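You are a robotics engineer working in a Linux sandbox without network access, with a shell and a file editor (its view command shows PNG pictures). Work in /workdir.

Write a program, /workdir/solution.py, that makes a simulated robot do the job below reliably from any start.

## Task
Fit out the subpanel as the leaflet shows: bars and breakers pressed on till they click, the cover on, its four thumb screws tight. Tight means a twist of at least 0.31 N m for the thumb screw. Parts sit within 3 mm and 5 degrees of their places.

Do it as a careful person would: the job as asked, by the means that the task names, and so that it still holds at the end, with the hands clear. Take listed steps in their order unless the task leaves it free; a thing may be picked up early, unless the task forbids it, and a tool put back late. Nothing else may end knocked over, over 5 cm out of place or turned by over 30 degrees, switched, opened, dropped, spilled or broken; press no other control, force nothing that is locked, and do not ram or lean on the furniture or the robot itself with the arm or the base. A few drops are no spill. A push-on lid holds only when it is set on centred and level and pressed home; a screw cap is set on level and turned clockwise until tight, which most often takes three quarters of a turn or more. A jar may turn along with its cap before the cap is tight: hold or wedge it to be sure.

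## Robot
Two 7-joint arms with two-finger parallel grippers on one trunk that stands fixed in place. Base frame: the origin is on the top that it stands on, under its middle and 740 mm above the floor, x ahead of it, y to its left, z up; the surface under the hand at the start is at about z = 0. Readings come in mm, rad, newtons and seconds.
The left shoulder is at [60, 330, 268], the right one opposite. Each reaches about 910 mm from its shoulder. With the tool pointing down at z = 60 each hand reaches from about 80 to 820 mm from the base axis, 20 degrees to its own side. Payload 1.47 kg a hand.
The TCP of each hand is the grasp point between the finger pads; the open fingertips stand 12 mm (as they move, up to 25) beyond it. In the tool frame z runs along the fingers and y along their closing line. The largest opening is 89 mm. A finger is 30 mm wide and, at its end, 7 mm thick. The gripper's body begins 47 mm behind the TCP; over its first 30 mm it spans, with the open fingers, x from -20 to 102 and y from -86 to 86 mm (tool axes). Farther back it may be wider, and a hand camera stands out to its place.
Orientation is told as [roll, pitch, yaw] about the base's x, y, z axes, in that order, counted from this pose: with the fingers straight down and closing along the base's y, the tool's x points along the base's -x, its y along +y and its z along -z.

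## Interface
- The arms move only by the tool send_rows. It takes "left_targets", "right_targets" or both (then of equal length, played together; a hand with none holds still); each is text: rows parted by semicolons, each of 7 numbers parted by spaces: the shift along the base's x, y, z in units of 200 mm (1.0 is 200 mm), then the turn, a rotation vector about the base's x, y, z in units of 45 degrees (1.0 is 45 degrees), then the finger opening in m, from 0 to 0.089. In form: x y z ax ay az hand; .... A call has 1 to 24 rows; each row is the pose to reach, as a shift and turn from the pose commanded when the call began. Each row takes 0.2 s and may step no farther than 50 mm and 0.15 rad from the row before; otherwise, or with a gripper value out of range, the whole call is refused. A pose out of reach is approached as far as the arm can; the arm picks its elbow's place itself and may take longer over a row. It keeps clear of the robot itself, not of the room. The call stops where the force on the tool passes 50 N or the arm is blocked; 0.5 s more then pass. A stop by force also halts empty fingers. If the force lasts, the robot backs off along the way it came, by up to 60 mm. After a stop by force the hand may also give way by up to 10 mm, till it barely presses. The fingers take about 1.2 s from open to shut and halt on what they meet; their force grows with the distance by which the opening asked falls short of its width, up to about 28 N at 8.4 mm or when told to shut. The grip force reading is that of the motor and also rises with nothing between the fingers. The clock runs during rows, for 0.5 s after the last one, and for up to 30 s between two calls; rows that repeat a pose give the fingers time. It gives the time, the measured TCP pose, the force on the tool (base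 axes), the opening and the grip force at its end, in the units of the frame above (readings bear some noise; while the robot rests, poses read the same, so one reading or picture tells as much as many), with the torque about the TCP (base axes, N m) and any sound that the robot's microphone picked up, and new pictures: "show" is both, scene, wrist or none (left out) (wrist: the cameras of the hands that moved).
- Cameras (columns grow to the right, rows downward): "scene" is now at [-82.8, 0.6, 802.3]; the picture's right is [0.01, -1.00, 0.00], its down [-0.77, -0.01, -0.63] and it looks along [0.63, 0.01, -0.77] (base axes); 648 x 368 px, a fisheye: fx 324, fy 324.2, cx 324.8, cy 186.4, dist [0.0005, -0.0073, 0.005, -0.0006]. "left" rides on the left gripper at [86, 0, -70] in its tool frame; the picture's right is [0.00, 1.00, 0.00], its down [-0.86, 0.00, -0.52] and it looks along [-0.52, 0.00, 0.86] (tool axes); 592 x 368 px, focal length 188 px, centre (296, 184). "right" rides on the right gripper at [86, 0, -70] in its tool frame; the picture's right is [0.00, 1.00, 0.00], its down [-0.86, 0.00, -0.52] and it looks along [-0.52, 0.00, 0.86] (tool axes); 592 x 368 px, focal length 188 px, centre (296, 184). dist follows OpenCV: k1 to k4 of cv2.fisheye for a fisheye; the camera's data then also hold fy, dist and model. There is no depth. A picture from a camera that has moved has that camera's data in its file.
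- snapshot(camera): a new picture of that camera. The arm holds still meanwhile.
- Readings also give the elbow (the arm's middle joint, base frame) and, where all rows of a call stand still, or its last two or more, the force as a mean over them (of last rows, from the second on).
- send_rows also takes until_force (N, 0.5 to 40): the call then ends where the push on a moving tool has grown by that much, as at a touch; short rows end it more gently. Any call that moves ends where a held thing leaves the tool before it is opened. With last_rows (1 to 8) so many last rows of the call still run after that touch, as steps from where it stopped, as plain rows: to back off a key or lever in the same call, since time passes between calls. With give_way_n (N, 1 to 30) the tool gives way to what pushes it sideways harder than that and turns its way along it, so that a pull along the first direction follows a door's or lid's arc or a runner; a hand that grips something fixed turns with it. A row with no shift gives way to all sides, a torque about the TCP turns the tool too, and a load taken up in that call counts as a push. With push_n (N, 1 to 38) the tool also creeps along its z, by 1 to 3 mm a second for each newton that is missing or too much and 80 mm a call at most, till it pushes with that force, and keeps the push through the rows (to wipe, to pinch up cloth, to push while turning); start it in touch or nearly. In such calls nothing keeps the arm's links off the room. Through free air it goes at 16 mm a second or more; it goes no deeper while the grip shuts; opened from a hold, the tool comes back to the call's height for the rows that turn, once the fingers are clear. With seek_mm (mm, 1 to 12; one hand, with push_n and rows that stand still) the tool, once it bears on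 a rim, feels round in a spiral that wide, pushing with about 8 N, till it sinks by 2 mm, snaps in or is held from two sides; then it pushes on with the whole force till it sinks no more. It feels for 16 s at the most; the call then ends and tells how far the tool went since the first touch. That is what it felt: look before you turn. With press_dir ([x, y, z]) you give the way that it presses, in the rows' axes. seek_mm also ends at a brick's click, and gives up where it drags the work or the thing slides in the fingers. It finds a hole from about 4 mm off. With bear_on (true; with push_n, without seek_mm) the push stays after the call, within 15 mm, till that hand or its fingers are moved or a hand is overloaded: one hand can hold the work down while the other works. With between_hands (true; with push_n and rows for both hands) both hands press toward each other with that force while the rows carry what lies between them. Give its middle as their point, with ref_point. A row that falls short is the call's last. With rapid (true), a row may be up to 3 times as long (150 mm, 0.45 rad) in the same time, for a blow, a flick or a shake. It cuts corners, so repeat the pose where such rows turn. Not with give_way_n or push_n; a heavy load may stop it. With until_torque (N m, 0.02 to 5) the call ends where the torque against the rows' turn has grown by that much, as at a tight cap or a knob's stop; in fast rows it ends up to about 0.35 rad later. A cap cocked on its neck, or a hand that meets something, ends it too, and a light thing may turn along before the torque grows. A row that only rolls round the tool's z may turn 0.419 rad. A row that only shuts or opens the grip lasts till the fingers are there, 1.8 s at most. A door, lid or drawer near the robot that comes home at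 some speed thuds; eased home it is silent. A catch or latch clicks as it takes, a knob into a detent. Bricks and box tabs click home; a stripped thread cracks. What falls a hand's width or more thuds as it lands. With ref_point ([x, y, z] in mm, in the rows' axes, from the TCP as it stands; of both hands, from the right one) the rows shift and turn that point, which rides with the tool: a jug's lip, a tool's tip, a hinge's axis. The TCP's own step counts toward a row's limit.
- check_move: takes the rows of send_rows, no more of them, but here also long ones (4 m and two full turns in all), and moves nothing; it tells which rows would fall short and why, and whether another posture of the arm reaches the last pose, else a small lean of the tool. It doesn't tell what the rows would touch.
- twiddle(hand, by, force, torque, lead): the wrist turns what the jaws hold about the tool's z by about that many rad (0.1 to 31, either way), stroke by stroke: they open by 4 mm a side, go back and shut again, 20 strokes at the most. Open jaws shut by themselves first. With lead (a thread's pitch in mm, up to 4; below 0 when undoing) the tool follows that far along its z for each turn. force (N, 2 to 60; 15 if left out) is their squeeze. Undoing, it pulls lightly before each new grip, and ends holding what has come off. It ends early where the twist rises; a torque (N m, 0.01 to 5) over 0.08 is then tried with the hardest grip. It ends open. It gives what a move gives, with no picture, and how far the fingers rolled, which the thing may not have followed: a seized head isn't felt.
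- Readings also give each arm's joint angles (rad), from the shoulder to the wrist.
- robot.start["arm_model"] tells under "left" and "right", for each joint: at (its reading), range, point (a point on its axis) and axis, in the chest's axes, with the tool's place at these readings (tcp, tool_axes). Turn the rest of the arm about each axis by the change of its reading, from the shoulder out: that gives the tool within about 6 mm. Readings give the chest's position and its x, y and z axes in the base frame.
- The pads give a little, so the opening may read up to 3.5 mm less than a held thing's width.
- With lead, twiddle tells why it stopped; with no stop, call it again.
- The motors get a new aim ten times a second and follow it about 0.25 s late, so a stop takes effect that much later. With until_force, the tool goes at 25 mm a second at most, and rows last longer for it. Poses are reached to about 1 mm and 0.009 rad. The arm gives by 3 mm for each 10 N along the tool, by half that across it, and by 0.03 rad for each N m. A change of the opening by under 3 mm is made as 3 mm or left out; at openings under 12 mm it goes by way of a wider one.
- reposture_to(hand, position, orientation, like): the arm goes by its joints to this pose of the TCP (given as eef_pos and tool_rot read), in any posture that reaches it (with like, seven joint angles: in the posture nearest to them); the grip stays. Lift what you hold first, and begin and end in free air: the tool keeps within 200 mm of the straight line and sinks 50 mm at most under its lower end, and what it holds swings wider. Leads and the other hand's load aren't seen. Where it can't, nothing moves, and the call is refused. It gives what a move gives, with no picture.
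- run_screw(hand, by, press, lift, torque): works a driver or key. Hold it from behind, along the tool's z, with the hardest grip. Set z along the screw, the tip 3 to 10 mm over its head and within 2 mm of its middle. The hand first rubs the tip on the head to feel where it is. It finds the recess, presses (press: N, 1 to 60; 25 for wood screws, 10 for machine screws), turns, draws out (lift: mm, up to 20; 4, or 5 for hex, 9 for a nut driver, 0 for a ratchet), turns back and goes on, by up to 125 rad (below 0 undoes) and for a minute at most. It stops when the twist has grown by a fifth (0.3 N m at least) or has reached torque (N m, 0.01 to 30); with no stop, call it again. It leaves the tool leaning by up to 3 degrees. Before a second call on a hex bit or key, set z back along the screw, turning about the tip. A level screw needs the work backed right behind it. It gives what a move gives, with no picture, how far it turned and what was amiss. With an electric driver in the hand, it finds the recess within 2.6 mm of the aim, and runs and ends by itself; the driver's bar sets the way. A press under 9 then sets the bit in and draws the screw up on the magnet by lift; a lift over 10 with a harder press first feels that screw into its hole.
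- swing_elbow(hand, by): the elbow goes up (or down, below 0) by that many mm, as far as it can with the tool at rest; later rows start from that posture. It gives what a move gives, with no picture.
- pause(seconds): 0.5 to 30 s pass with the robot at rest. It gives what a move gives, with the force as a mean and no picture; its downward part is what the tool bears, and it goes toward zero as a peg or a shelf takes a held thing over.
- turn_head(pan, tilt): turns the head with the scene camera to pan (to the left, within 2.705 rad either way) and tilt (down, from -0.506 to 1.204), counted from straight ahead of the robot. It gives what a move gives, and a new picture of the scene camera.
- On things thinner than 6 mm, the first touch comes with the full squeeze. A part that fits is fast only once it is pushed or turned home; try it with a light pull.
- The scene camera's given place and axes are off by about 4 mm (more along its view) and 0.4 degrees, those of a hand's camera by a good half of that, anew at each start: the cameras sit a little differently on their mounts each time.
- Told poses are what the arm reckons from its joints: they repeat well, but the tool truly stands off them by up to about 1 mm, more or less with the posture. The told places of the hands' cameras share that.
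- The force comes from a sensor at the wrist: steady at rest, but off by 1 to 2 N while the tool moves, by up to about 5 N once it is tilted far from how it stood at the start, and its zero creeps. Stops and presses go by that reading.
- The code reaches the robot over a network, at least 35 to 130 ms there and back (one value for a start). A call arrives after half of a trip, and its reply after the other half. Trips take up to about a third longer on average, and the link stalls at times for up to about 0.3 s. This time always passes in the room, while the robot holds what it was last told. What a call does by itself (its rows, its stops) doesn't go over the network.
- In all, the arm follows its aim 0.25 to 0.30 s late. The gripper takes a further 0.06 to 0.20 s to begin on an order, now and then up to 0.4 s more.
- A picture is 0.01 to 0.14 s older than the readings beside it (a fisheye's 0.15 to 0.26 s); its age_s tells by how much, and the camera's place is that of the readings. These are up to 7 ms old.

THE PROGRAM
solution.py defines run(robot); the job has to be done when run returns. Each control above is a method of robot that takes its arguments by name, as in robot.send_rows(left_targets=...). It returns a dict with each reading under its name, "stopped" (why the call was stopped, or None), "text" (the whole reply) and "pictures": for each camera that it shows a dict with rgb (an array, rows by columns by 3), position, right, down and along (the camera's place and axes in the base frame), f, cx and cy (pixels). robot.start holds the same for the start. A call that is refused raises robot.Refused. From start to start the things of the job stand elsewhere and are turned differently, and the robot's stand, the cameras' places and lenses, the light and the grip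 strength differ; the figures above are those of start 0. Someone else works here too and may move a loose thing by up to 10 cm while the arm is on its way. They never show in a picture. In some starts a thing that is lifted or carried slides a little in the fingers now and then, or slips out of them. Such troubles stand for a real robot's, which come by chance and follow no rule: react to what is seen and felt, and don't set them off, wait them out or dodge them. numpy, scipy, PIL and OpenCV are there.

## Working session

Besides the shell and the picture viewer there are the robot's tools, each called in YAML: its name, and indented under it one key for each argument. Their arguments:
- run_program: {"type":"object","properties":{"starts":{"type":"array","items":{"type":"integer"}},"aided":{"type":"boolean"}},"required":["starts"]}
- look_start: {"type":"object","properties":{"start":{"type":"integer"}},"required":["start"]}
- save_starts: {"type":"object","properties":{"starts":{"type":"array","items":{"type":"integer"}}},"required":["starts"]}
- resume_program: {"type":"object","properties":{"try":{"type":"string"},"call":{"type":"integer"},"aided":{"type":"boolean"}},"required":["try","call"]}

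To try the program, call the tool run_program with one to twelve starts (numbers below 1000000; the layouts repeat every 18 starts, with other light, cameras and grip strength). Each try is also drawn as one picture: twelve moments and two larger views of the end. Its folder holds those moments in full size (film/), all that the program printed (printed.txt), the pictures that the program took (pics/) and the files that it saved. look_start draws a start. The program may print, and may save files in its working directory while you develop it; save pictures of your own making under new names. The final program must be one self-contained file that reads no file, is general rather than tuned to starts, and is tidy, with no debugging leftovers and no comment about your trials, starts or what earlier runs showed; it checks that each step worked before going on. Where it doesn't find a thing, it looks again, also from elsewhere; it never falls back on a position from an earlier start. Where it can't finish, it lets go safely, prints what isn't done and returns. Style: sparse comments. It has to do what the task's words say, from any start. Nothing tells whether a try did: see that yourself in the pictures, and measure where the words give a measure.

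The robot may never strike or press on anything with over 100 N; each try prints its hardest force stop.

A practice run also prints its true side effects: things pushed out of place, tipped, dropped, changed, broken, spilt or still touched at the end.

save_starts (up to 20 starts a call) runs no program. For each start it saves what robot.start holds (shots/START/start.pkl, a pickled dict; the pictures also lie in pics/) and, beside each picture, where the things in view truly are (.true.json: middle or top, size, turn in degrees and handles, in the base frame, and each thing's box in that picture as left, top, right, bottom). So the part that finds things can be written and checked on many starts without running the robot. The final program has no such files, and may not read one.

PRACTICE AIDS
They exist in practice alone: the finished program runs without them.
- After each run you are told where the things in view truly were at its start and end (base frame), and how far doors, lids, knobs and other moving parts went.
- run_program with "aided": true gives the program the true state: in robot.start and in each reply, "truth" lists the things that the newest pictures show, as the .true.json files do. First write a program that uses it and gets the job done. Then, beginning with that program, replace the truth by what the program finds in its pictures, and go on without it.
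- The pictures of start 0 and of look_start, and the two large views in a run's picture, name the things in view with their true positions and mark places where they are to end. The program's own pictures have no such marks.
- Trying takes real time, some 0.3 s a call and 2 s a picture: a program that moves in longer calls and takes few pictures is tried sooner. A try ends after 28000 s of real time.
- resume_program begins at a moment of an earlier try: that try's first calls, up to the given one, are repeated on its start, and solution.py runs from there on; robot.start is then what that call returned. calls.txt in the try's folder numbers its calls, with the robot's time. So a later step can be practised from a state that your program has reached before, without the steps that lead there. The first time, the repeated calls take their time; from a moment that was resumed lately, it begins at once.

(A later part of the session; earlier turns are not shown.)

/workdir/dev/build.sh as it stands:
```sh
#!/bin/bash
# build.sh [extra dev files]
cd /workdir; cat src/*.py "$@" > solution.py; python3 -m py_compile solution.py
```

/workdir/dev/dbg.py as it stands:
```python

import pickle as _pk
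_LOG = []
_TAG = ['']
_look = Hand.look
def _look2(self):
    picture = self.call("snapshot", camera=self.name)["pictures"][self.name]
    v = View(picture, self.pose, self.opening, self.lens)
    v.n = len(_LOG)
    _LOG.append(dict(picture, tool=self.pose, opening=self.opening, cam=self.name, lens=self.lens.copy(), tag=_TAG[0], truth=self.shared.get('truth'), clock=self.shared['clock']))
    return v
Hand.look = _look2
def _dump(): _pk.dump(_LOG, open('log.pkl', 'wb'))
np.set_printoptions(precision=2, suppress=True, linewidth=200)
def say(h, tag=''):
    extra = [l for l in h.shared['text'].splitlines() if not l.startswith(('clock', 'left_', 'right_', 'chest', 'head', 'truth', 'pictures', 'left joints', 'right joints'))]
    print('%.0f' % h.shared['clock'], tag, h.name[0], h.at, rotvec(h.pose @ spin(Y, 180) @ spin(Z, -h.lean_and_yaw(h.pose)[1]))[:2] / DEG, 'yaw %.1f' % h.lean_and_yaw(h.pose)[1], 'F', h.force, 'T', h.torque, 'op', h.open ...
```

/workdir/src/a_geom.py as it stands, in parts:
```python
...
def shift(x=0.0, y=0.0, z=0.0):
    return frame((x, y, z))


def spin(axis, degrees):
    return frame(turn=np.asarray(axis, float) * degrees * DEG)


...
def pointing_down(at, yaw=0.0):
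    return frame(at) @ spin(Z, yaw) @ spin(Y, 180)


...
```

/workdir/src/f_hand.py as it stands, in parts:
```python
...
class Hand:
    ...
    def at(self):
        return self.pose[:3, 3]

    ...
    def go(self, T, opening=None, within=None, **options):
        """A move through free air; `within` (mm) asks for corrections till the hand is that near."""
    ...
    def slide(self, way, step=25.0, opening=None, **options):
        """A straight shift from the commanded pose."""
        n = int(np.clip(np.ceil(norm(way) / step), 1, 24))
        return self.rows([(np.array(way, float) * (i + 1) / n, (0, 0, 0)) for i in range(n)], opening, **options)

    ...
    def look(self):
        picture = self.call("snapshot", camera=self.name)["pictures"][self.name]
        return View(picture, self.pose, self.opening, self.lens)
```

View /workdir/v/m.png

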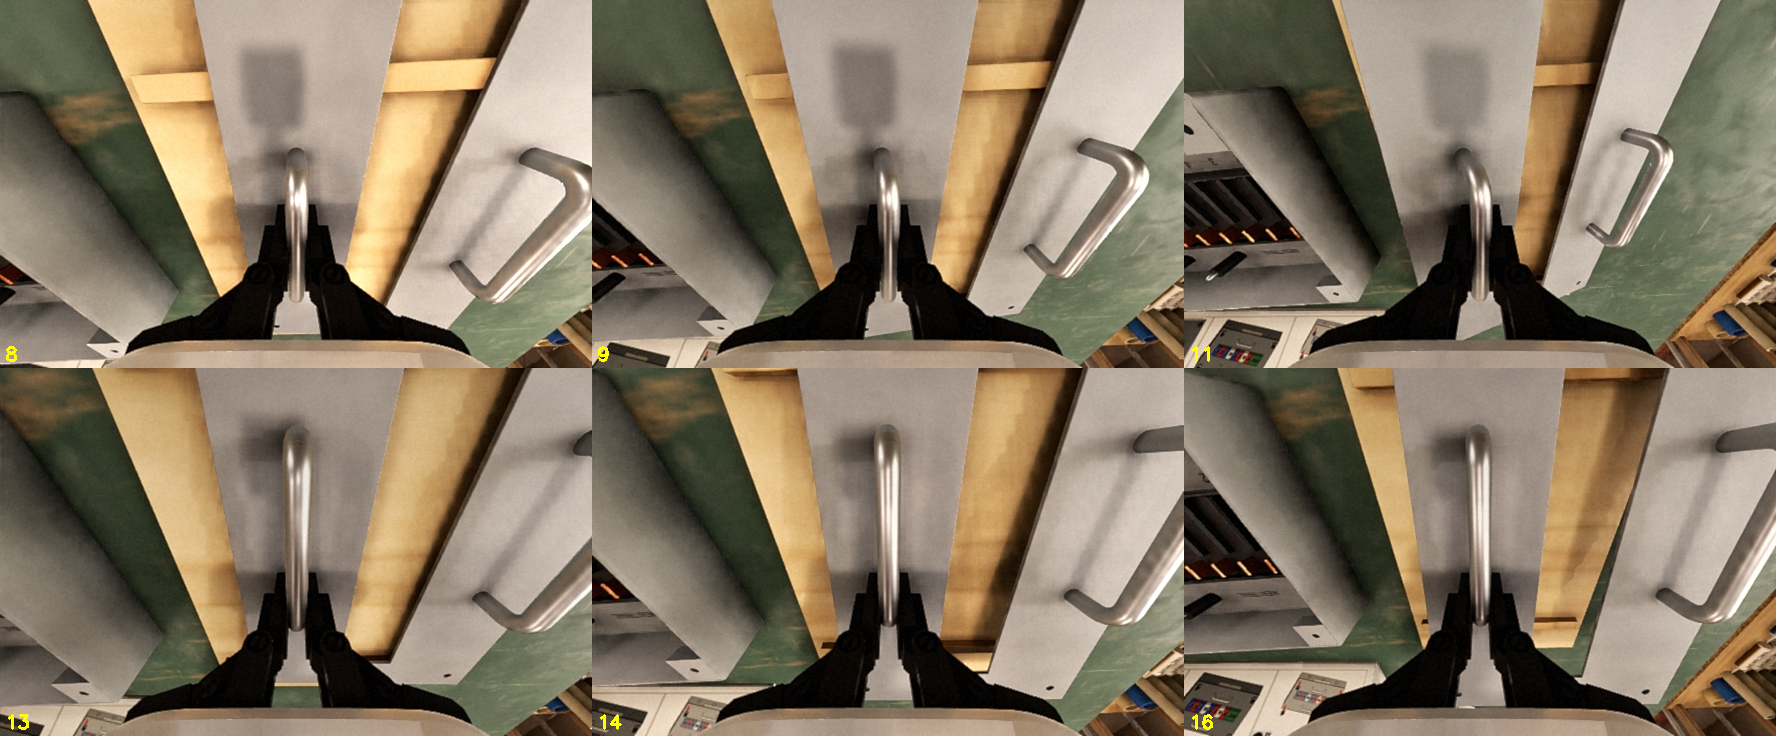

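```bash
cd /workdir; cat runs/007_start0/printed.txt | cut -c1-220 | tail -32; python3 - <<'E'
import json
for s in (0,):
    import glob
    for f in sorted(glob.glob(f'shots/{s}/pics/*.true.json'))[:1]:
        d=json.load(open(f)); print(f); print(json.dumps(d)[:2500])
E
```

```text
44 touch l [ 571.5 -164.    59.6] [ 0.29 -0.06] yaw 90.0 F [-0.2  0.2  0.1] T [-0.03 -0.05  0.  ] op 3.7 []
45 bar l [ 570.7 -163.6   53.5] [ 0.23 -0.06] yaw 90.0 F [-0.2  0.4  0.1] T [-0.06 -0.03  0.  ] op 3.7 []
46 bar l [ 569.5 -161.7   47.6] [ 0.29 -0.06] yaw 90.0 F [-0.4  0.3  0.7] T [-0.05 -0.08 -0.01] op 3.7 []
47 bar l [ 568.4 -161.1   41.5] [ 0.29 -0.06] yaw 90.0 F [-0.1  0.7  0. ] T [-0.09 -0.02  0.  ] op 3.7 []
48 bar l [ 567.4 -159.7   36. ] [ 0.23 -0.17] yaw 90.0 F [0.1 0.4 0.3] T [-0.05  0.01  0.  ] op 3.7 []
48 bar l [ 566.  -158.4   29.2] [ 0.29 -0.06] yaw 90.0 F [0.4 0.2 0.1] T [-0.02  0.06  0.  ] op 3.7 []
49 bar l [ 566.3 -158.2   28.7] [-0.   -0.29] yaw 89.9 F [-1.3  1.9  6. ] T [-0.08  0.06 -0.01] op 4.0 []
50 bar l [ 565.7 -158.5   28.7] [-0.   -0.57] yaw 89.9 F [-0.5  0.1 12.6] T [0.14 0.09 0.04] op 3.7 []
51 bar l [ 565.8 -158.5   28.7] [-0.12 -0.8 ] yaw 89.9 F [-1.7  1.1 19.6] T [0.32 0.13 0.01] op 3.7 []
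52 bar l [ 564.9 -158.5   28.5] [-0.   -0.92] yaw 89.9 F [-3.7  2.5 26.5] T [0.44 0.19 0.04] op 3.7 []
53 bar l [ 564.5 -158.3   28.6] [-0.63 -0.91] yaw 89.8 F [-4.8  3.  33.3] T [0.5  0.32 0.13] op 2.8 []
54 bar l [ 563.1 -158.3   28.3] [-0.29 -1.49] yaw 89.8 F [-5.6  2.7 39.6] T [0.56 0.24 0.13] op 0.0 []
56 bar l [ 563.3 -157.5   29.2] [-0.29 -1.43] yaw 89.8 F [-0.7  1.5  1.7] T [-0.03  0.03  0.  ] op 4.0 ['stops so far: 1', 'stopped in row 1 (left hand): the arm ']
cover [ 501.9  -486.89   19.97] [-0.14  0.13 84.12] 0.8562931240873908
73 mid r [ 508.2 -425.1   48.7] [-0.2  -0.27] yaw -185.8 F [-0.2 -0.1  0.5] T [ 0.03 -0.03  0.02] op 36.0 ['stops so far: 1']
75 shut r [ 508.2 -425.    48.7] [-0.26 -0.26] yaw -186.0 F [-0.3  0.5  0.4] T [ 0.02 -0.04 -0.06] op 9.6 ['stops so far: 1']
78 up r [ 508.4 -425.1   63.6] [-0.13 -0.16] yaw -185.9 F [-0.6 -0.7 -3.4] T [0.17 0.04 0.  ] op 9.6 ['stops so far: 1']
  in hand [ 0.04  4.91 -1.68] [ 0.45 -0.84  0.34] 0.551715894344482
81 up r [ 507.9 -424.8   78.2] [-0.24 -0.09] yaw -186.1 F [-0.1 -1.3 -2.9] T [-0.03 -0.02  0.07] op 9.6 ['stops so far: 1']
  in hand [ 0.    0.9  -0.24] [-0.58  1.01  0.14] 0.07316778216970016
83 up r [ 508.  -424.9   93.3] [-0.01 -0.11] yaw -186.2 F [ 0.1 -0.2 -3.6] T [0.05 0.01 0.06] op 9.6 ['stops so far: 1']
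  in hand [-0.   -4.19  1.53] [ 2.33 -2.48 -0.82] 0.4453038272904091
cover [ 502.93 -488.09   19.97] [-0.14  0.13 84.8 ] 0.8501909055916738
91 leg r [ 470.7 -423.1   49.3] [ 0.1  -0.12] yaw -185.2 F [-0.2  0.4  0.3] T [-0.06 -0.03  0.03] op 36.0 ['stops so far: 1']
93 shut r [ 470.4 -422.9   49.2] [ 0.1  -0.12] yaw -185.1 F [-0.1  1.6  0. ] T [-0.05  0.03  0.05] op 9.9 ['stops so far: 1']
95 up r [ 469.8 -422.3   65.3] [-0.26 -0.38] yaw -185.2 F [-0.3  0.3 -3.6] T [0.2  0.02 0.03] op 9.9 ['stops so far: 1']
  in hand [ 0.52  0.64 -4.14] [7.03 2.24 0.92] 0.6291442255521092
98 up r [ 470.5 -423.3   79.4] [-0.02 -0.23] yaw -185.2 F [-0.3  0.  -4.8] T [0.32 0.11 0.01] op 9.9 ['stops so far: 1']
  in hand [ 0.82  0.47 -5.89] [7.85 1.36 0.59] 0.5147914012206508
100 up r [ 470.1 -422.5   94.1] [-0.02 -0.23] yaw -185.2 F [-0.4  0.  -4.6] T [0.31 0.1  0.  ] op 9.9 ['stops so far: 1']
  in hand [ 1.07  0.98 -6.44] [9.2  1.41 1.15] 0.7223731460922151
cover [ 504.32 -488.8    19.97] [-0.14  0.12 85.44] 0.8580415840394742
shots/0/pics/000_left.true.json
{"time_s": 0.0, "things": [{"name": "dead front cover", "centre": [501.0, -486.0, 38.0], "size": [330.0, 200.0, 40.0], "yaw": -6.0, "tilt": 0, "foot_top_z": [18.0, 58.0], "handles": [[494.0, -548.0, 51.0], [508.0, -424.0, 51.0]], "box": [0, 125, 97, 236]}, {"name": "double breaker", "centre": [401.0, 296.0, 51.0], "size": [50.0, 74.0, 65.0], "yaw": 90.0, "tilt": 0, "foot_top_z": [18.0, 83.0], "box": [323, 134, 353, 172]}, {"name": "plug-on breaker", "centre": [517.0, 101.0, 51.0], "size": [25.0, 74.0, 65.0], "yaw": 90.0, "tilt": 0, "foot_top_z": [18.0, 83.0], "box": [245, 180, 261, 212]}, {"name": "plug-on breaker", "centre": [516.0, 317.0, 51.0], "size": [25.0, 74.0, 65.0], "yaw": 90.0, "tilt": 0, "foot_top_z": [18.0, 83.0], "box": [333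, 179, 349, 212]}, {"name": "plug-on breaker", "centre": [402.0, 100.0, 51.0], "size": [25.0, 74.0, 65.0], "yaw": 90.0, "tilt": 0, "foot_top_z": [18.0, 83.0], "box": [236, 135, 256, 173]}, {"name": "plug-on breaker", "centre": [516.0, 155.0, 51.0], "size": [25.0, 74.0, 65.0], "yaw": 90.0, "tilt": 0, "foot_top_z": [18.0, 83.0], "box": [268, 180, 281, 212]}, {"name": "plug-on breaker", "centre": [401.0, 163.0, 51.0], "size": [25.0, 74.0, 65.0], "yaw": 90.0, "tilt": 0, "foot_top_z": [18.0, 83.0], "box": [268, 134, 283, 172]}, {"name": "plug-on breaker", "centre": [516.0, 263.0, 51.0], "size": [25.0, 74.0, 65.0], "yaw": 90.0, "tilt": 0, "foot_top_z": [18.0, 83.0], "box": [312, 180, 325, 212]}, {"name": "plug-on breaker", "centre": [516.0, 209.0, 51.0], "size": [25.0, 74.0, 65.0], "yaw": 90.0, "tilt": 0, "foot_top_z": [18.0, 83.0], "box": [291, 180, 302, 212]}, {"name": "plug-on breaker", "centre": [401.0, 226.0, 51.0], "size": [25.0, 74.0, 65.0], "yaw": 90.0, "tilt": 0, "foot_top_z": [18.0, 83.0], "box": [299, 134, 311, 172]}, {"name": "neutral bar", "centre": [678.0, 320.0, 23.0], "size": [92.0, 12.0, 12.0], "yaw": 43.0, "tilt": 27, "foot_top_z": [0.0, 46.0], "box": [323, 231, 343, 242]}, {"name": "ground bar", "centre": [653.0, 145.0, 24.0], "size": [92.0, 12.0, 12.0], "yaw": 90.0, "tilt": 0, "foot_top_z": [18.0, 30.0], "box": [259, 228, 291, 234]}, {"name": "thumb screw", "centre": [602.0, 119.0, 21.0], "size": [25.0, 25.0, 28.0], "yaw": 90.0, "tilt": 0, "foot_top_z": [7.0, 36.0], "box": [260, 214, 270, 224]}, {"name": "thumb screw", "centre": [668.0, 63.0, 14.0], "size": [25.0, 25.0, 28.0], "yaw": -50.0, "tilt": 0, "foot_top_z": [0.0, 29.0], "box": [244, 229, 253, 238]}, {"name": "thumb screw", "centre": [601.0, 239.0, 21.0
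```

```bash
cd /workdir; cat > dev/t3.py <<'E'

def run(robot):
    try: run2(robot)
    finally: _dump()
def run2(robot):
    sh = dict(robot.start); L, R = Hand(robot, 'left', sh), Hand(robot, 'right', sh)
    print(L.at, R.at, sh['chest position'] if 'chest position' in sh else '')
    for h in (L, R):
        if h.at[2] < 330: h.slide((0, 0, 330 - h.at[2]), 40)
    R.go(pointing_down((500, -300, 330), -180)); _TAG[0] = 'over'; R.look()
    R.go(pointing_down((420, -500, 330), -180))
    L.go(pointing_down((520, 200, 330), 180)); L.look()
    P = np.array([t['centre'] for t in sh['truth'] if 'breaker' in t['name']]); print(len(P))
    bx, by = P[:, :2].mean(0) + [46, 3]
    box = shift(bx - 13, by - 329, 0); print(box[:3, 3])
    _TAG[0] = 'cal'
    for yaw, x, y, z, lean in ((180, -30, 0, 200, 0), (180, 10, 0, 150, 20), (90, 0, 40, 200, 0), (90, 0, 0, 130, 0), (0, 30, 0, 200, 0)):
        L.go(box @ pointing_down((x, y, z), yaw) @ spin(Y, -lean)); L.look()
    _TAG[0] = 'parts'
    for p, yaw in (((620, by - 60, 190), 90), ((590, by - 110, 190), 180), ((590, by + 130, 190), 180), ((450, by, 200), 180)):
        L.go(pointing_down(p, yaw)); L.look()
    _TAG[0] = 'leaf'
    L.go(pointing_down((400, by - 240, 240), 180)); L.look()
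E
dev/build.sh dev/dbg.py dev/t3.py; python3 - <<'E'
import json,glob
for s in range(18):
    seen={}
    for f in glob.glob(f'/workdir/shots/{s}/pics/*.true.json'):
        for t in json.load(open(f))['things']:
            if 'breaker' not in t['name']: seen[(t['name'],tuple(t['centre']))]=t
    print(s,' '.join(f"{k[0].split()[0][:2]}{'%d,%d,%d'%k[1]}/{t['tilt']}" for k,t in sorted(seen.items())))
E
```

```text
0 de501,-486,38/0 gr653,145,24/0 ne678,320,23/27 th601,239,21/0 th602,119,21/0 th668,63,14/0 th687,238,9/56
1 de412,-548,37/6 gr673,131,24/0 ne650,313,24/0 th595,403,14/180 th604,296,21/0 th607,236,21/0 th613,116,21/0
2 de465,-549,38/0 gr695,91,20/32 ne700,361,6/90 th601,307,21/0 th608,247,21/0 th623,128,21/0 th632,29,14/180
3 de483,-446,38/0 gr673,198,24/0 ne676,424,24/0 th595,447,14/0 th608,330,21/0 th610,270,21/0 th612,210,21/0
4 de465,-386,38/0 gr655,241,24/0 ne654,430,24/0 th598,159,12/90 th603,275,21/0 th603,395,21/0 th689,313,14/0
5 de509,-512,38/0 gr674,161,24/0 ne655,269,24/0 th600,62,12/90 th603,115,21/0 th603,235,21/0 th603,391,14/180
6 de442,-540,33/5 gr645,179,24/0 ne624,305,24/0 th568,323,21/0 th578,263,21/0 th588,204,21/0 th598,145,21/0
7 de385,-485,38/3 gr634,232,24/0 ne636,339,24/0 th559,376,21/0 th568,317,21/0 th577,258,21/0 th689,119,14/0
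8 de440,-460,38/0 gr618,138,24/0 ne617,266,24/0 th565,292,21/0 th566,112,21/0 th566,172,21/0 th566,232,21/0
9 de523,-439,38/0 gr655,241,24/0 ne655,369,24/0 th603,215,21/0 th603,275,21/0 th603,395,21/0 th674,495,14/180
10 de546,-510,34/3 gr688,118,6/0 ne655,269,24/0 th601,374,14/180 th603,175,21/0 th603,235,21/0 th603,295,21/0
11 de424,-394,38/0 gr655,241,24/0 ne655,369,24/0 th587,446,9/56 th603,396,21/0 th617,143,14/180 th690,418,14/0
12 de518,-424,37/6 gr650,161,22/20 ne658,388,24/0 th567,502,12/90 th594,206,21/0 th594,266,21/0 th594,326,21/0
13 de534,-291,38/0 gr665,319,24/0 ne622,491,24/0 th572,523,21/0 th582,464,21/0 th593,405,21/0 th603,346,21/0
14 de429,-469,38/0 gr642,265,24/0 ne709,373,6/90 th599,396,14/0 th603,165,21/0 th603,225,21/0 th603,285,21/0
15 de472,-466,38/0 gr654,78,24/0 ne650,330,21/19 th452,345,14/0 th588,223,21/0 th590,283,21/0 th592,375,12/90
16 de501,-557,37/6 gr652,60,23/22 ne704,185,6/90 th615,104,21/0 th618,164,21/0 th621,224,21/0 th624,372,12/90
17 de396,-487,38/6 gr649,185,24/0 ne684,349,20/27 th597,160,21/0 th598,220,21/0 th600,280,21/0 th613,441,14/180
```

run_program:
  starts: [0,1,2,3,4,5,6,7,8]
  aided: true

```text
start 0: the program ran to its end; ended at 39 s after 28 calls; force stops 0; side effects: none; picture: runs/008_start0/film.png
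truly, at the start (base frame, mm): dead front cover middle [501.0, -486.0, 38.0], turned -6.0 degrees; double breaker middle [401.0, 296.0, 51.0], turned 90.0 degrees; plug-on breaker middle [517.0, 101.0, 51.0], turned 90.0 degrees; plug-on breaker middle [516.0, 317.0, 51.0], turned 90.0 degrees; plug-on breaker middle [402.0, 100.0, 51.0], turned 90.0 degrees; plug-on breaker middle [516.0, 155.0, 51.0], turned 90.0 degrees; plug-on breaker middle [401.0, 163.0, 51.0], turned 90.0 degrees; plug-on breaker middle [516.0, 263.0, 51.0], turned 90.0 degrees; plug-on breaker middle [516.0, 209.0, 51.0], turned 90.0 degrees; plug-on breaker middle [401.0, 226.0, 51.0], turned 90.0 degrees; neutral bar middle [678.0, 320.0, 23.0], turned 43.0 degrees; ground bar middle [653.0, 145.0, 24.0], turned 90.0 degrees; thumb screw middle [602.0, 119.0, 21.0], turned 90.0 degrees; thumb screw middle [668.0, 63.0, 14.0], turned -50.0 degrees; thumb screw middle [601.0, 239.0, 21.0], turned 90.0 degrees; thumb screw middle [687.0, 238.0, 9.0], turned 52.0 degrees
truly, at the end (base frame, mm): dead front cover middle [501.0, -486.0, 38.0], turned -6.0 degrees; double breaker middle [401.0, 296.0, 51.0], turned 90.0 degrees; plug-on breaker middle [517.0, 101.0, 51.0], turned 90.0 degrees; plug-on breaker middle [516.0, 317.0, 51.0], turned 90.0 degrees; plug-on breaker middle [402.0, 100.0, 51.0], turned 90.0 degrees; plug-on breaker middle [516.0, 155.0, 51.0], turned 90.0 degrees; plug-on breaker middle [401.0, 163.0, 51.0], turned 90.0 degrees; plug-on breaker middle [516.0, 263.0, 51.0], turned 90.0 degrees; plug-on breaker middle [516.0, 209.0, 51.0], turned 90.0 degrees; plug-on breaker middle [401.0, 226.0, 51.0], turned 90.0 degrees; neutral bar middle [678.0, 320.0, 23.0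], turned 43.0 degrees; ground bar middle [653.0, 145.0, 24.0], turned 90.0 degrees; subpanel leaflet middle [204.0, -28.0, 133.0], turned 86.0 degrees; subpanel box middle [498.0, -120.0, 28.0], turned 90.0 degrees; cover rest middle [476.0, -441.0, 10.0], turned 86.0 degrees; breaker board middle [511.0, 209.0, 9.0], turned 90.0 degrees
[330.3 209.5 354.7] [496.7 -98.9 248. ] [0.1, 0.0, 268.1]
9
[ 498.11 -122.67    0.  ]

start 1: the program ran to its end; ended at 41 s after 28 calls; force stops 0; side effects: none; picture: runs/008_start1/film.png
truly, at the start (base frame, mm): dead front cover middle [412.0, -548.0, 37.0], turned -66.0 degrees; double breaker middle [404.0, 284.0, 51.0], turned 93.0 degrees; plug-on breaker middle [529.0, 94.0, 51.0], turned 93.0 degrees; plug-on breaker middle [518.0, 309.0, 51.0], turned 93.0 degrees; plug-on breaker middle [414.0, 88.0, 51.0], turned 93.0 degrees; plug-on breaker middle [526.0, 148.0, 51.0], turned 93.0 degrees; plug-on breaker middle [411.0, 151.0, 51.0], turned 93.0 degrees; plug-on breaker middle [521.0, 256.0, 51.0], turned 93.0 degrees; plug-on breaker middle [523.0, 202.0, 51.0], turned 93.0 degrees; plug-on breaker middle [408.0, 214.0, 51.0], turned 93.0 degrees; neutral bar middle [650.0, 313.0, 24.0], turned -70.0 degrees; ground bar middle [673.0, 131.0, 24.0], turned 63.0 degrees; thumb screw middle [613.0, 116.0, 21.0], turned 93.0 degrees; thumb screw middle [595.0, 403.0, 14.0], turned -77.0 degrees; thumb screw middle [607.0, 236.0, 21.0], turned 93.0 degrees; thumb screw middle [604.0, 296.0, 21.0], turned 93.0 degrees
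truly, at the end (base frame, mm): dead front cover middle [412.0, -548.0, 37.0], turned -66.0 degrees; double breaker middle [404.0, 284.0, 51.0], turned 93.0 degrees; plug-on breaker middle [529.0, 94.0, 51.0], turned 93.0 degrees; plug-on breaker middle [518.0, 309.0, 51.0], turned 93.0 degrees; plug-on breaker middle [414.0, 88.0, 51.0], turned 93.0 degrees; plug-on breaker middle [526.0, 148.0, 51.0], turned 93.0 degrees; plug-on breaker middle [411.0, 151.0, 51.0], turned 93.0 degrees; plug-on breaker middle [521.0, 256.0, 51.0], turned 93.0 degrees; plug-on breaker middle [523.0, 202.0, 51.0], turned 93.0 degrees; plug-on breaker middle [408.0, 214.0, 51.0], turned 93.0 degrees; neutral bar middle [650.0, 313.0, 24.0], turned -70.0 degrees; ground bar middle [673.0, 131.0, 24.0], turned 63.0 degrees; thumb screw middle [595.0, 403.0, 14.0], turned -77.0 degrees; subpanel leaflet middle [208.0, -10.0, 133.0], turned 92.0 degrees; subpanel box middle [498.0, -120.0, 28.0], turned 90.0 degrees; cover rest middle [419.0, -452.0, 10.0], turned 85.0 degrees
[385.6 255.9 354.8] [ 451.3 -101.7  270. ] [-0.1, 0.4, 268.1]
9
[ 505.67 -132.      0.  ]

start 2: the program ran to its end; ended at 41 s after 30 calls; force stops 0; side effects: none; picture: runs/008_start2/film.png
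truly, at the start (base frame, mm): dead front cover middle [465.0, -549.0, 38.0], turned -137.0 degrees; double breaker middle [403.0, 281.0, 51.0], turned 97.0 degrees; plug-on breaker middle [540.0, 100.0, 51.0], turned 97.0 degrees; plug-on breaker middle [515.0, 315.0, 51.0], turned 97.0 degrees; plug-on breaker middle [426.0, 87.0, 51.0], turned 97.0 degrees; plug-on breaker middle [534.0, 154.0, 51.0], turned 97.0 degrees; plug-on breaker middle [419.0, 149.0, 51.0], turned 97.0 degrees; plug-on breaker middle [521.0, 261.0, 51.0], turned 97.0 degrees; plug-on breaker middle [528.0, 208.0, 51.0], turned 97.0 degrees; plug-on breaker middle [411.0, 212.0, 51.0], turned 97.0 degrees; neutral bar middle [700.0, 361.0, 6.0], turned 122.0 degrees; ground bar middle [695.0, 91.0, 20.0], turned -33.0 degrees; thumb screw middle [623.0, 128.0, 21.0], turned 97.0 degrees; thumb screw middle [632.0, 29.0, 14.0], turned 176.0 degrees; thumb screw middle [608.0, 247.0, 21.0], turned 97.0 degrees; thumb screw middle [601.0, 307.0, 21.0], turned 97.0 degrees
truly, at the end (base frame, mm): dead front cover middle [465.0, -549.0, 38.0], turned -137.0 degrees; double breaker middle [403.0, 281.0, 51.0], turned 97.0 degrees; plug-on breaker middle [540.0, 100.0, 51.0], turned 97.0 degrees; plug-on breaker middle [515.0, 315.0, 51.0], turned 97.0 degrees; plug-on breaker middle [426.0, 87.0, 51.0], turned 97.0 degrees; plug-on breaker middle [534.0, 154.0, 51.0], turned 97.0 degrees; plug-on breaker middle [419.0, 149.0, 51.0], turned 97.0 degrees; plug-on breaker middle [521.0, 261.0, 51.0], turned 97.0 degrees; plug-on breaker middle [528.0, 208.0, 51.0], turned 97.0 degrees; plug-on breaker middle [411.0, 212.0, 51.0], turned 97.0 degrees; neutral bar middle [700.0, 361.0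, 6.0], turned 122.0 degrees; ground bar middle [695.0, 91.0, 20.0], turned -33.0 degrees; thumb screw middle [601.0, 307.0, 21.0], turned 97.0 degrees; subpanel box middle [498.0, -120.0, 28.0], turned 90.0 degrees; subpanel leaflet middle [172.0, -36.0, 133.0], turned 87.0 degrees; cover rest middle [456.0, -470.0, 10.0], turned 102.0 degrees
[396.5 238.8 315.3] [453.6 -92.4 273.1] [-0.2, -0.1, 268.0]
9
[ 510.44 -129.67    0.  ]

start 3: the program ran to its end; ended at 41 s after 29 calls; force stops 0; side effects: none; picture: runs/008_start3/film.png
truly, at the start (base frame, mm): dead front cover middle [483.0, -446.0, 38.0], turned 32.0 degrees; double breaker middle [406.0, 381.0, 51.0], turned 92.0 degrees; plug-on breaker middle [528.0, 189.0, 51.0], turned 92.0 degrees; plug-on breaker middle [521.0, 405.0, 51.0], turned 92.0 degrees; plug-on breaker middle [413.0, 185.0, 51.0], turned 92.0 degrees; plug-on breaker middle [526.0, 243.0, 51.0], turned 92.0 degrees; plug-on breaker middle [411.0, 248.0, 51.0], turned 92.0 degrees; plug-on breaker middle [522.0, 351.0, 51.0], turned 92.0 degrees; plug-on breaker middle [524.0, 297.0, 51.0], turned 92.0 degrees; plug-on breaker middle [409.0, 311.0, 51.0], turned 92.0 degrees; neutral bar middle [676.0, 424.0, 24.0], turned -105.0 degrees; ground bar middle [673.0, 198.0, 24.0], turned 127.0 degrees; thumb screw middle [612.0, 210.0, 21.0], turned 92.0 degrees; thumb screw middle [610.0, 270.0, 21.0], turned 92.0 degrees; thumb screw middle [608.0, 330.0, 21.0], turned 92.0 degrees; thumb screw middle [595.0, 447.0, 14.0], turned 113.0 degrees
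truly, at the end (base frame, mm): dead front cover middle [483.0, -446.0, 38.0], turned 32.0 degrees; double breaker middle [406.0, 381.0, 51.0], turned 92.0 degrees; plug-on breaker middle [528.0, 189.0, 51.0], turned 92.0 degrees; plug-on breaker middle [521.0, 405.0, 51.0], turned 92.0 degrees; plug-on breaker middle [413.0, 185.0, 51.0], turned 92.0 degrees; plug-on breaker middle [526.0, 243.0, 51.0], turned 92.0 degrees; plug-on breaker middle [411.0, 248.0, 51.0], turned 92.0 degrees; plug-on breaker middle [522.0, 351.0, 51.0], turned 92.0 degrees; plug-on breaker middle [524.0, 297.0, 51.0], turned 92.0 degrees; plug-on breaker middle [409.0, 311.0, 51.0], turned 92.0 degrees; neutral bar middle [676.0, 424.0, 24.0], turned -105.0 degrees; thumb screw middle [610.0, 270.0, 21.0], turned 92.0 degrees; thumb screw middle [608.0, 330.0, 21.0], turned 92.0 degrees; thumb screw middle [595.0, 447.0, 14.0], turned 113.0 degrees; subpanel leaflet middle [201.0, 16.0, 133.0], turned 90.0 degrees; subpanel box middle [498.0, -20.0, 28.0], turned 90.0 degrees
[392.7 317.4 300.2] [459.1 -60.3 256.7] [-0.1, -0.0, 268.1]
9
[506.33 -36.     0.  ]

start 4: the program ran to its end; ended at 42 s after 29 calls; force stops 0; side effects: none; picture: runs/008_start4/film.png
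truly, at the start (base frame, mm): dead front cover middle [465.0, -386.0, 38.0], turned -175.0 degrees; double breaker middle [403.0, 393.0, 51.0], turned 90.0 degrees; plug-on breaker middle [518.0, 197.0, 51.0], turned 90.0 degrees; plug-on breaker middle [518.0, 413.0, 51.0], turned 90.0 degrees; plug-on breaker middle [403.0, 197.0, 51.0], turned 90.0 degrees; plug-on breaker middle [518.0, 251.0, 51.0], turned 90.0 degrees; plug-on breaker middle [403.0, 260.0, 51.0], turned 90.0 degrees; plug-on breaker middle [518.0, 359.0, 51.0], turned 90.0 degrees; plug-on breaker middle [518.0, 305.0, 51.0], turned 90.0 degrees; plug-on breaker middle [403.0, 323.0, 51.0], turned 90.0 degrees; neutral bar middle [654.0, 430.0, 24.0], turned -102.0 degrees; ground bar middle [655.0, 241.0, 24.0], turned 90.0 degrees; thumb screw middle [598.0, 159.0, 12.0], turned 180.0 degrees; thumb screw middle [603.0, 275.0, 21.0], turned 90.0 degrees; thumb screw middle [689.0, 313.0, 14.0], turned -11.0 degrees; thumb screw middle [603.0, 395.0, 21.0], turned 90.0 degrees
truly, at the end (base frame, mm): dead front cover middle [465.0, -386.0, 38.0], turned -175.0 degrees; double breaker middle [403.0, 393.0, 51.0], turned 90.0 degrees; plug-on breaker middle [518.0, 197.0, 51.0], turned 90.0 degrees; plug-on breaker middle [518.0, 413.0, 51.0], turned 90.0 degrees; plug-on breaker middle [403.0, 197.0, 51.0], turned 90.0 degrees; plug-on breaker middle [518.0, 251.0, 51.0], turned 90.0 degrees; plug-on breaker middle [403.0, 260.0, 51.0], turned 90.0 degrees; plug-on breaker middle [518.0, 359.0, 51.0], turned 90.0 degrees; plug-on breaker middle [518.0, 305.0, 51.0], turned 90.0 degrees; plug-on breaker middle [403.0, 323.0, 51.0], turned 90.0 degrees; neutral bar middle [654.0,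 430.0, 24.0], turned -102.0 degrees; ground bar middle [655.0, 241.0, 24.0], turned 90.0 degrees; thumb screw middle [603.0, 275.0, 21.0], turned 90.0 degrees; thumb screw middle [689.0, 313.0, 14.0], turned -11.0 degrees; thumb screw middle [603.0, 395.0, 21.0], turned 90.0 degrees; subpanel box middle [498.0, -20.0, 28.0], turned 90.0 degrees
[465.4 440.7 315.7] [462.3 -24.5 251. ] [0.1, 0.2, 268.0]
9
[499.89 -26.22   0.  ]

start 5: the program ran to its end; ended at 44 s after 28 calls; force stops 0; side effects: none; picture: runs/008_start5/film.png
truly, at the start (base frame, mm): dead front cover middle [509.0, -512.0, 38.0], turned 118.0 degrees; double breaker middle [403.0, 293.0, 51.0], turned 90.0 degrees; plug-on breaker middle [518.0, 97.0, 51.0], turned 90.0 degrees; plug-on breaker middle [518.0, 313.0, 51.0], turned 90.0 degrees; plug-on breaker middle [403.0, 97.0, 51.0], turned 90.0 degrees; plug-on breaker middle [518.0, 151.0, 51.0], turned 90.0 degrees; plug-on breaker middle [403.0, 160.0, 51.0], turned 90.0 degrees; plug-on breaker middle [518.0, 259.0, 51.0], turned 90.0 degrees; plug-on breaker middle [518.0, 205.0, 51.0], turned 90.0 degrees; plug-on breaker middle [403.0, 223.0, 51.0], turned 90.0 degrees; neutral bar middle [655.0, 269.0, 24.0], turned 90.0 degrees; ground bar middle [674.0, 161.0, 24.0], turned -57.0 degrees; thumb screw middle [603.0, 115.0, 21.0], turned 90.0 degrees; thumb screw middle [600.0, 62.0, 12.0], turned -1.0 degrees; thumb screw middle [603.0, 235.0, 21.0], turned 90.0 degrees; thumb screw middle [603.0, 391.0, 14.0], turned -54.0 degrees
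truly, at the end (base frame, mm): dead front cover middle [509.0, -512.0, 38.0], turned 118.0 degrees; double breaker middle [403.0, 293.0, 51.0], turned 90.0 degrees; plug-on breaker middle [518.0, 97.0, 51.0], turned 90.0 degrees; plug-on breaker middle [518.0, 313.0, 51.0], turned 90.0 degrees; plug-on breaker middle [403.0, 97.0, 51.0], turned 90.0 degrees; plug-on breaker middle [518.0, 151.0, 51.0], turned 90.0 degrees; plug-on breaker middle [403.0, 160.0, 51.0], turned 90.0 degrees; plug-on breaker middle [518.0, 259.0, 51.0], turned 90.0 degrees; plug-on breaker middle [518.0, 205.0, 51.0], turned 90.0 degrees; plug-on breaker middle [403.0, 223.0, 51.0], turned 90.0 degrees; neutral bar middle [655.0, 269.0, 24.0], turned 90.0 degrees; ground bar middle [674.0, 161.0, 24.0], turned -57.0 degrees; thumb screw middle [603.0, 391.0, 14.0], turned -54.0 degrees; subpanel box middle [498.0, -120.0, 28.0], turned 90.0 degrees; subpanel leaflet middle [183.0, 0.0, 133.0], turned 88.0 degrees; cover rest middle [503.0, -436.0, 10.0], turned 87.0 degrees
[378.8 265.6 354.3] [530.8 -95.3 267.5] [0.1, -0.0, 268.1]
9
[ 499.89 -126.22    0.  ]

start 6: the program ran to its end; ended at 41 s after 28 calls; force stops 0; side effects: none; picture: runs/008_start6/film.png
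truly, at the start (base frame, mm): dead front cover middle [442.0, -540.0, 33.0], turned 93.0 degrees; double breaker middle [371.0, 288.0, 51.0], turned 99.0 degrees; plug-on breaker middle [517.0, 113.0, 51.0], turned 99.0 degrees; plug-on breaker middle [482.0, 326.0, 51.0], turned 99.0 degrees; plug-on breaker middle [404.0, 95.0, 51.0], turned 99.0 degrees; plug-on breaker middle [508.0, 167.0, 51.0], turned 99.0 degrees; plug-on breaker middle [393.0, 157.0, 51.0], turned 99.0 degrees; plug-on breaker middle [490.0, 273.0, 51.0], turned 99.0 degrees; plug-on breaker middle [499.0, 220.0, 51.0], turned 99.0 degrees; plug-on breaker middle [383.0, 219.0, 51.0], turned 99.0 degrees; neutral bar middle [624.0, 305.0, 24.0], turned 99.0 degrees; ground bar middle [645.0, 179.0, 24.0], turned 99.0 degrees; thumb screw middle [598.0, 145.0, 21.0], turned 99.0 degrees; thumb screw middle [588.0, 204.0, 21.0], turned 99.0 degrees; thumb screw middle [578.0, 263.0, 21.0], turned 99.0 degrees; thumb screw middle [568.0, 323.0, 21.0], turned 99.0 degrees
truly, at the end (base frame, mm): dead front cover middle [442.0, -540.0, 33.0], turned 93.0 degrees; double breaker middle [371.0, 288.0, 51.0], turned 99.0 degrees; plug-on breaker middle [517.0, 113.0, 51.0], turned 99.0 degrees; plug-on breaker middle [482.0, 326.0, 51.0], turned 99.0 degrees; plug-on breaker middle [404.0, 95.0, 51.0], turned 99.0 degrees; plug-on breaker middle [508.0, 167.0, 51.0], turned 99.0 degrees; plug-on breaker middle [393.0, 157.0, 51.0], turned 99.0 degrees; plug-on breaker middle [490.0, 273.0, 51.0], turned 99.0 degrees; plug-on breaker middle [499.0, 220.0, 51.0], turned 99.0 degrees; plug-on breaker middle [383.0, 219.0, 51.0], turned 99.0 degrees; neutral bar middle [624.0, 305.0, 24.0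], turned 99.0 degrees; ground bar middle [645.0, 179.0, 24.0], turned 99.0 degrees; thumb screw middle [598.0, 145.0, 21.0], turned 99.0 degrees; thumb screw middle [588.0, 204.0, 21.0], turned 99.0 degrees; thumb screw middle [578.0, 263.0, 21.0], turned 99.0 degrees; thumb screw middle [568.0, 323.0, 21.0], turned 99.0 degrees
[385.5 255.5 295.7] [382.9 -78.7 347.3] [0.1, 0.2, 268.0]
9
[ 482.67 -119.56    0.  ]

start 7: the program crashed; ended at 3 s after 2 calls; force stops 0; side effects: none; picture: runs/008_start7/film.png
truly, at the start (base frame, mm): dead front cover middle [385.0, -485.0, 38.0], turned -154.0 degrees; double breaker middle [362.0, 344.0, 51.0], turned 99.0 degrees; plug-on breaker middle [505.0, 168.0, 51.0], turned 99.0 degrees; plug-on breaker middle [472.0, 381.0, 51.0], turned 99.0 degrees; plug-on breaker middle [392.0, 150.0, 51.0], turned 99.0 degrees; plug-on breaker middle [497.0, 221.0, 51.0], turned 99.0 degrees; plug-on breaker middle [382.0, 212.0, 51.0], turned 99.0 degrees; plug-on breaker middle [481.0, 328.0, 51.0], turned 99.0 degrees; plug-on breaker middle [489.0, 274.0, 51.0], turned 99.0 degrees; plug-on breaker middle [372.0, 274.0, 51.0], turned 99.0 degrees; neutral bar middle [636.0, 339.0, 24.0], turned -97.0 degrees; ground bar middle [634.0, 232.0, 24.0], turned 99.0 degrees; thumb screw middle [689.0, 119.0, 14.0], turned 166.0 degrees; thumb screw middle [577.0, 258.0, 21.0], turned 99.0 degrees; thumb screw middle [568.0, 317.0, 21.0], turned 99.0 degrees; thumb screw middle [559.0, 376.0, 21.0], turned 99.0 degrees
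truly, at the end (base frame, mm): dead front cover middle [385.0, -485.0, 38.0], turned -154.0 degrees; double breaker middle [362.0, 344.0, 51.0], turned 99.0 degrees; plug-on breaker middle [505.0, 168.0, 51.0], turned 99.0 degrees; plug-on breaker middle [472.0, 381.0, 51.0], turned 99.0 degrees; plug-on breaker middle [392.0, 150.0, 51.0], turned 99.0 degrees; plug-on breaker middle [497.0, 221.0, 51.0], turned 99.0 degrees; plug-on breaker middle [382.0, 212.0, 51.0], turned 99.0 degrees; plug-on breaker middle [481.0, 328.0, 51.0], turned 99.0 degrees; plug-on breaker middle [489.0, 274.0, 51.0], turned 99.0 degrees; plug-on breaker middle [372.0, 274.0, 51.0], turned 99.0 degrees; neutral bar middle [636.0, 339.0, 24.0], turned -97.0 degrees; ground bar middle [634.0, 232.0, 24.0], turned 99.0 degrees; thumb screw middle [689.0, 119.0, 14.0], turned 166.0 degrees; thumb screw middle [577.0, 258.0, 21.0], turned 99.0 degrees; thumb screw middle [568.0, 317.0, 21.0], turned 99.0 degrees; thumb screw middle [559.0, 376.0, 21.0], turned 99.0 degrees
[349.9 302.8 339.5] [ 549.3 -329.7  215.7] [-0.2, -0.2, 268.0]
Traceback (most recent call last):
  File "solution.py", line 576, in run
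    try: run2(robot)
         ~~~~^^^^^^^
  File "solution.py", line 583, in run2
    R.go(pointing_down((500, -300, 330), -180)); _TAG[0] = 'over'; R.look()
    ~~~~^^^^^^^^^^^^^^^^^^^^^^^^^^^^^^^^^^^^^^^
  File "solution.py", line 538, in go
    raise Trouble(f"the {self.name} hand was stopped: {stopped}")
<run_path>.Trouble: the right hand was stopped: stopped in row 7 (right hand): the arm was blocked (upper arm on something outside); the commanded pose is now the measured one

start 8: the program ran to its end; ended at 39 s after 29 calls; force stops 0; side effects: none; picture: runs/008_start8/film.png
truly, at the start (base frame, mm): dead front cover middle [440.0, -460.0, 38.0], turned 7.0 degrees; double breaker middle [365.0, 290.0, 51.0], turned 90.0 degrees; plug-on breaker middle [481.0, 94.0, 51.0], turned 90.0 degrees; plug-on breaker middle [480.0, 310.0, 51.0], turned 90.0 degrees; plug-on breaker middle [366.0, 94.0, 51.0], turned 90.0 degrees; plug-on breaker middle [481.0, 148.0, 51.0], turned 90.0 degrees; plug-on breaker middle [366.0, 157.0, 51.0], turned 90.0 degrees; plug-on breaker middle [481.0, 256.0, 51.0], turned 90.0 degrees; plug-on breaker middle [481.0, 202.0, 51.0], turned 90.0 degrees; plug-on breaker middle [366.0, 220.0, 51.0], turned 90.0 degrees; neutral bar middle [617.0, 266.0, 24.0], turned 90.0 degrees; ground bar middle [618.0, 138.0, 24.0], turned 90.0 degrees; thumb screw middle [566.0, 112.0, 21.0], turned 90.0 degrees; thumb screw middle [566.0, 172.0, 21.0], turned 90.0 degrees; thumb screw middle [566.0, 232.0, 21.0], turned 90.0 degrees; thumb screw middle [565.0, 292.0, 21.0], turned 90.0 degrees
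truly, at the end (base frame, mm): dead front cover middle [440.0, -460.0, 38.0], turned 7.0 degrees; double breaker middle [365.0, 290.0, 51.0], turned 90.0 degrees; plug-on breaker middle [481.0, 94.0, 51.0], turned 90.0 degrees; plug-on breaker middle [480.0, 310.0, 51.0], turned 90.0 degrees; plug-on breaker middle [366.0, 94.0, 51.0], turned 90.0 degrees; plug-on breaker middle [481.0, 148.0, 51.0], turned 90.0 degrees; plug-on breaker middle [366.0, 157.0, 51.0], turned 90.0 degrees; plug-on breaker middle [481.0, 256.0, 51.0], turned 90.0 degrees; plug-on breaker middle [481.0, 202.0, 51.0], turned 90.0 degrees; plug-on breaker middle [366.0, 220.0, 51.0], turned 90.0 degrees; neutral bar middle [617.0, 266.0, 24.0], turned 90.0 degrees; ground bar middle [618.0, 138.0, 24.0], turned 90.0 degrees; thumb screw middle [566.0, 112.0, 21.0], turned 90.0 degrees; thumb screw middle [566.0, 172.0, 21.0], turned 90.0 degrees; thumb screw middle [566.0, 232.0, 21.0], turned 90.0 degrees; thumb screw middle [565.0, 292.0, 21.0], turned 90.0 degrees
[400.2 233.  273.5] [ 437.5 -150.3  297.8] [-0.1, -0.3, 267.9]
9
[ 462.67 -129.22    0.  ]
```

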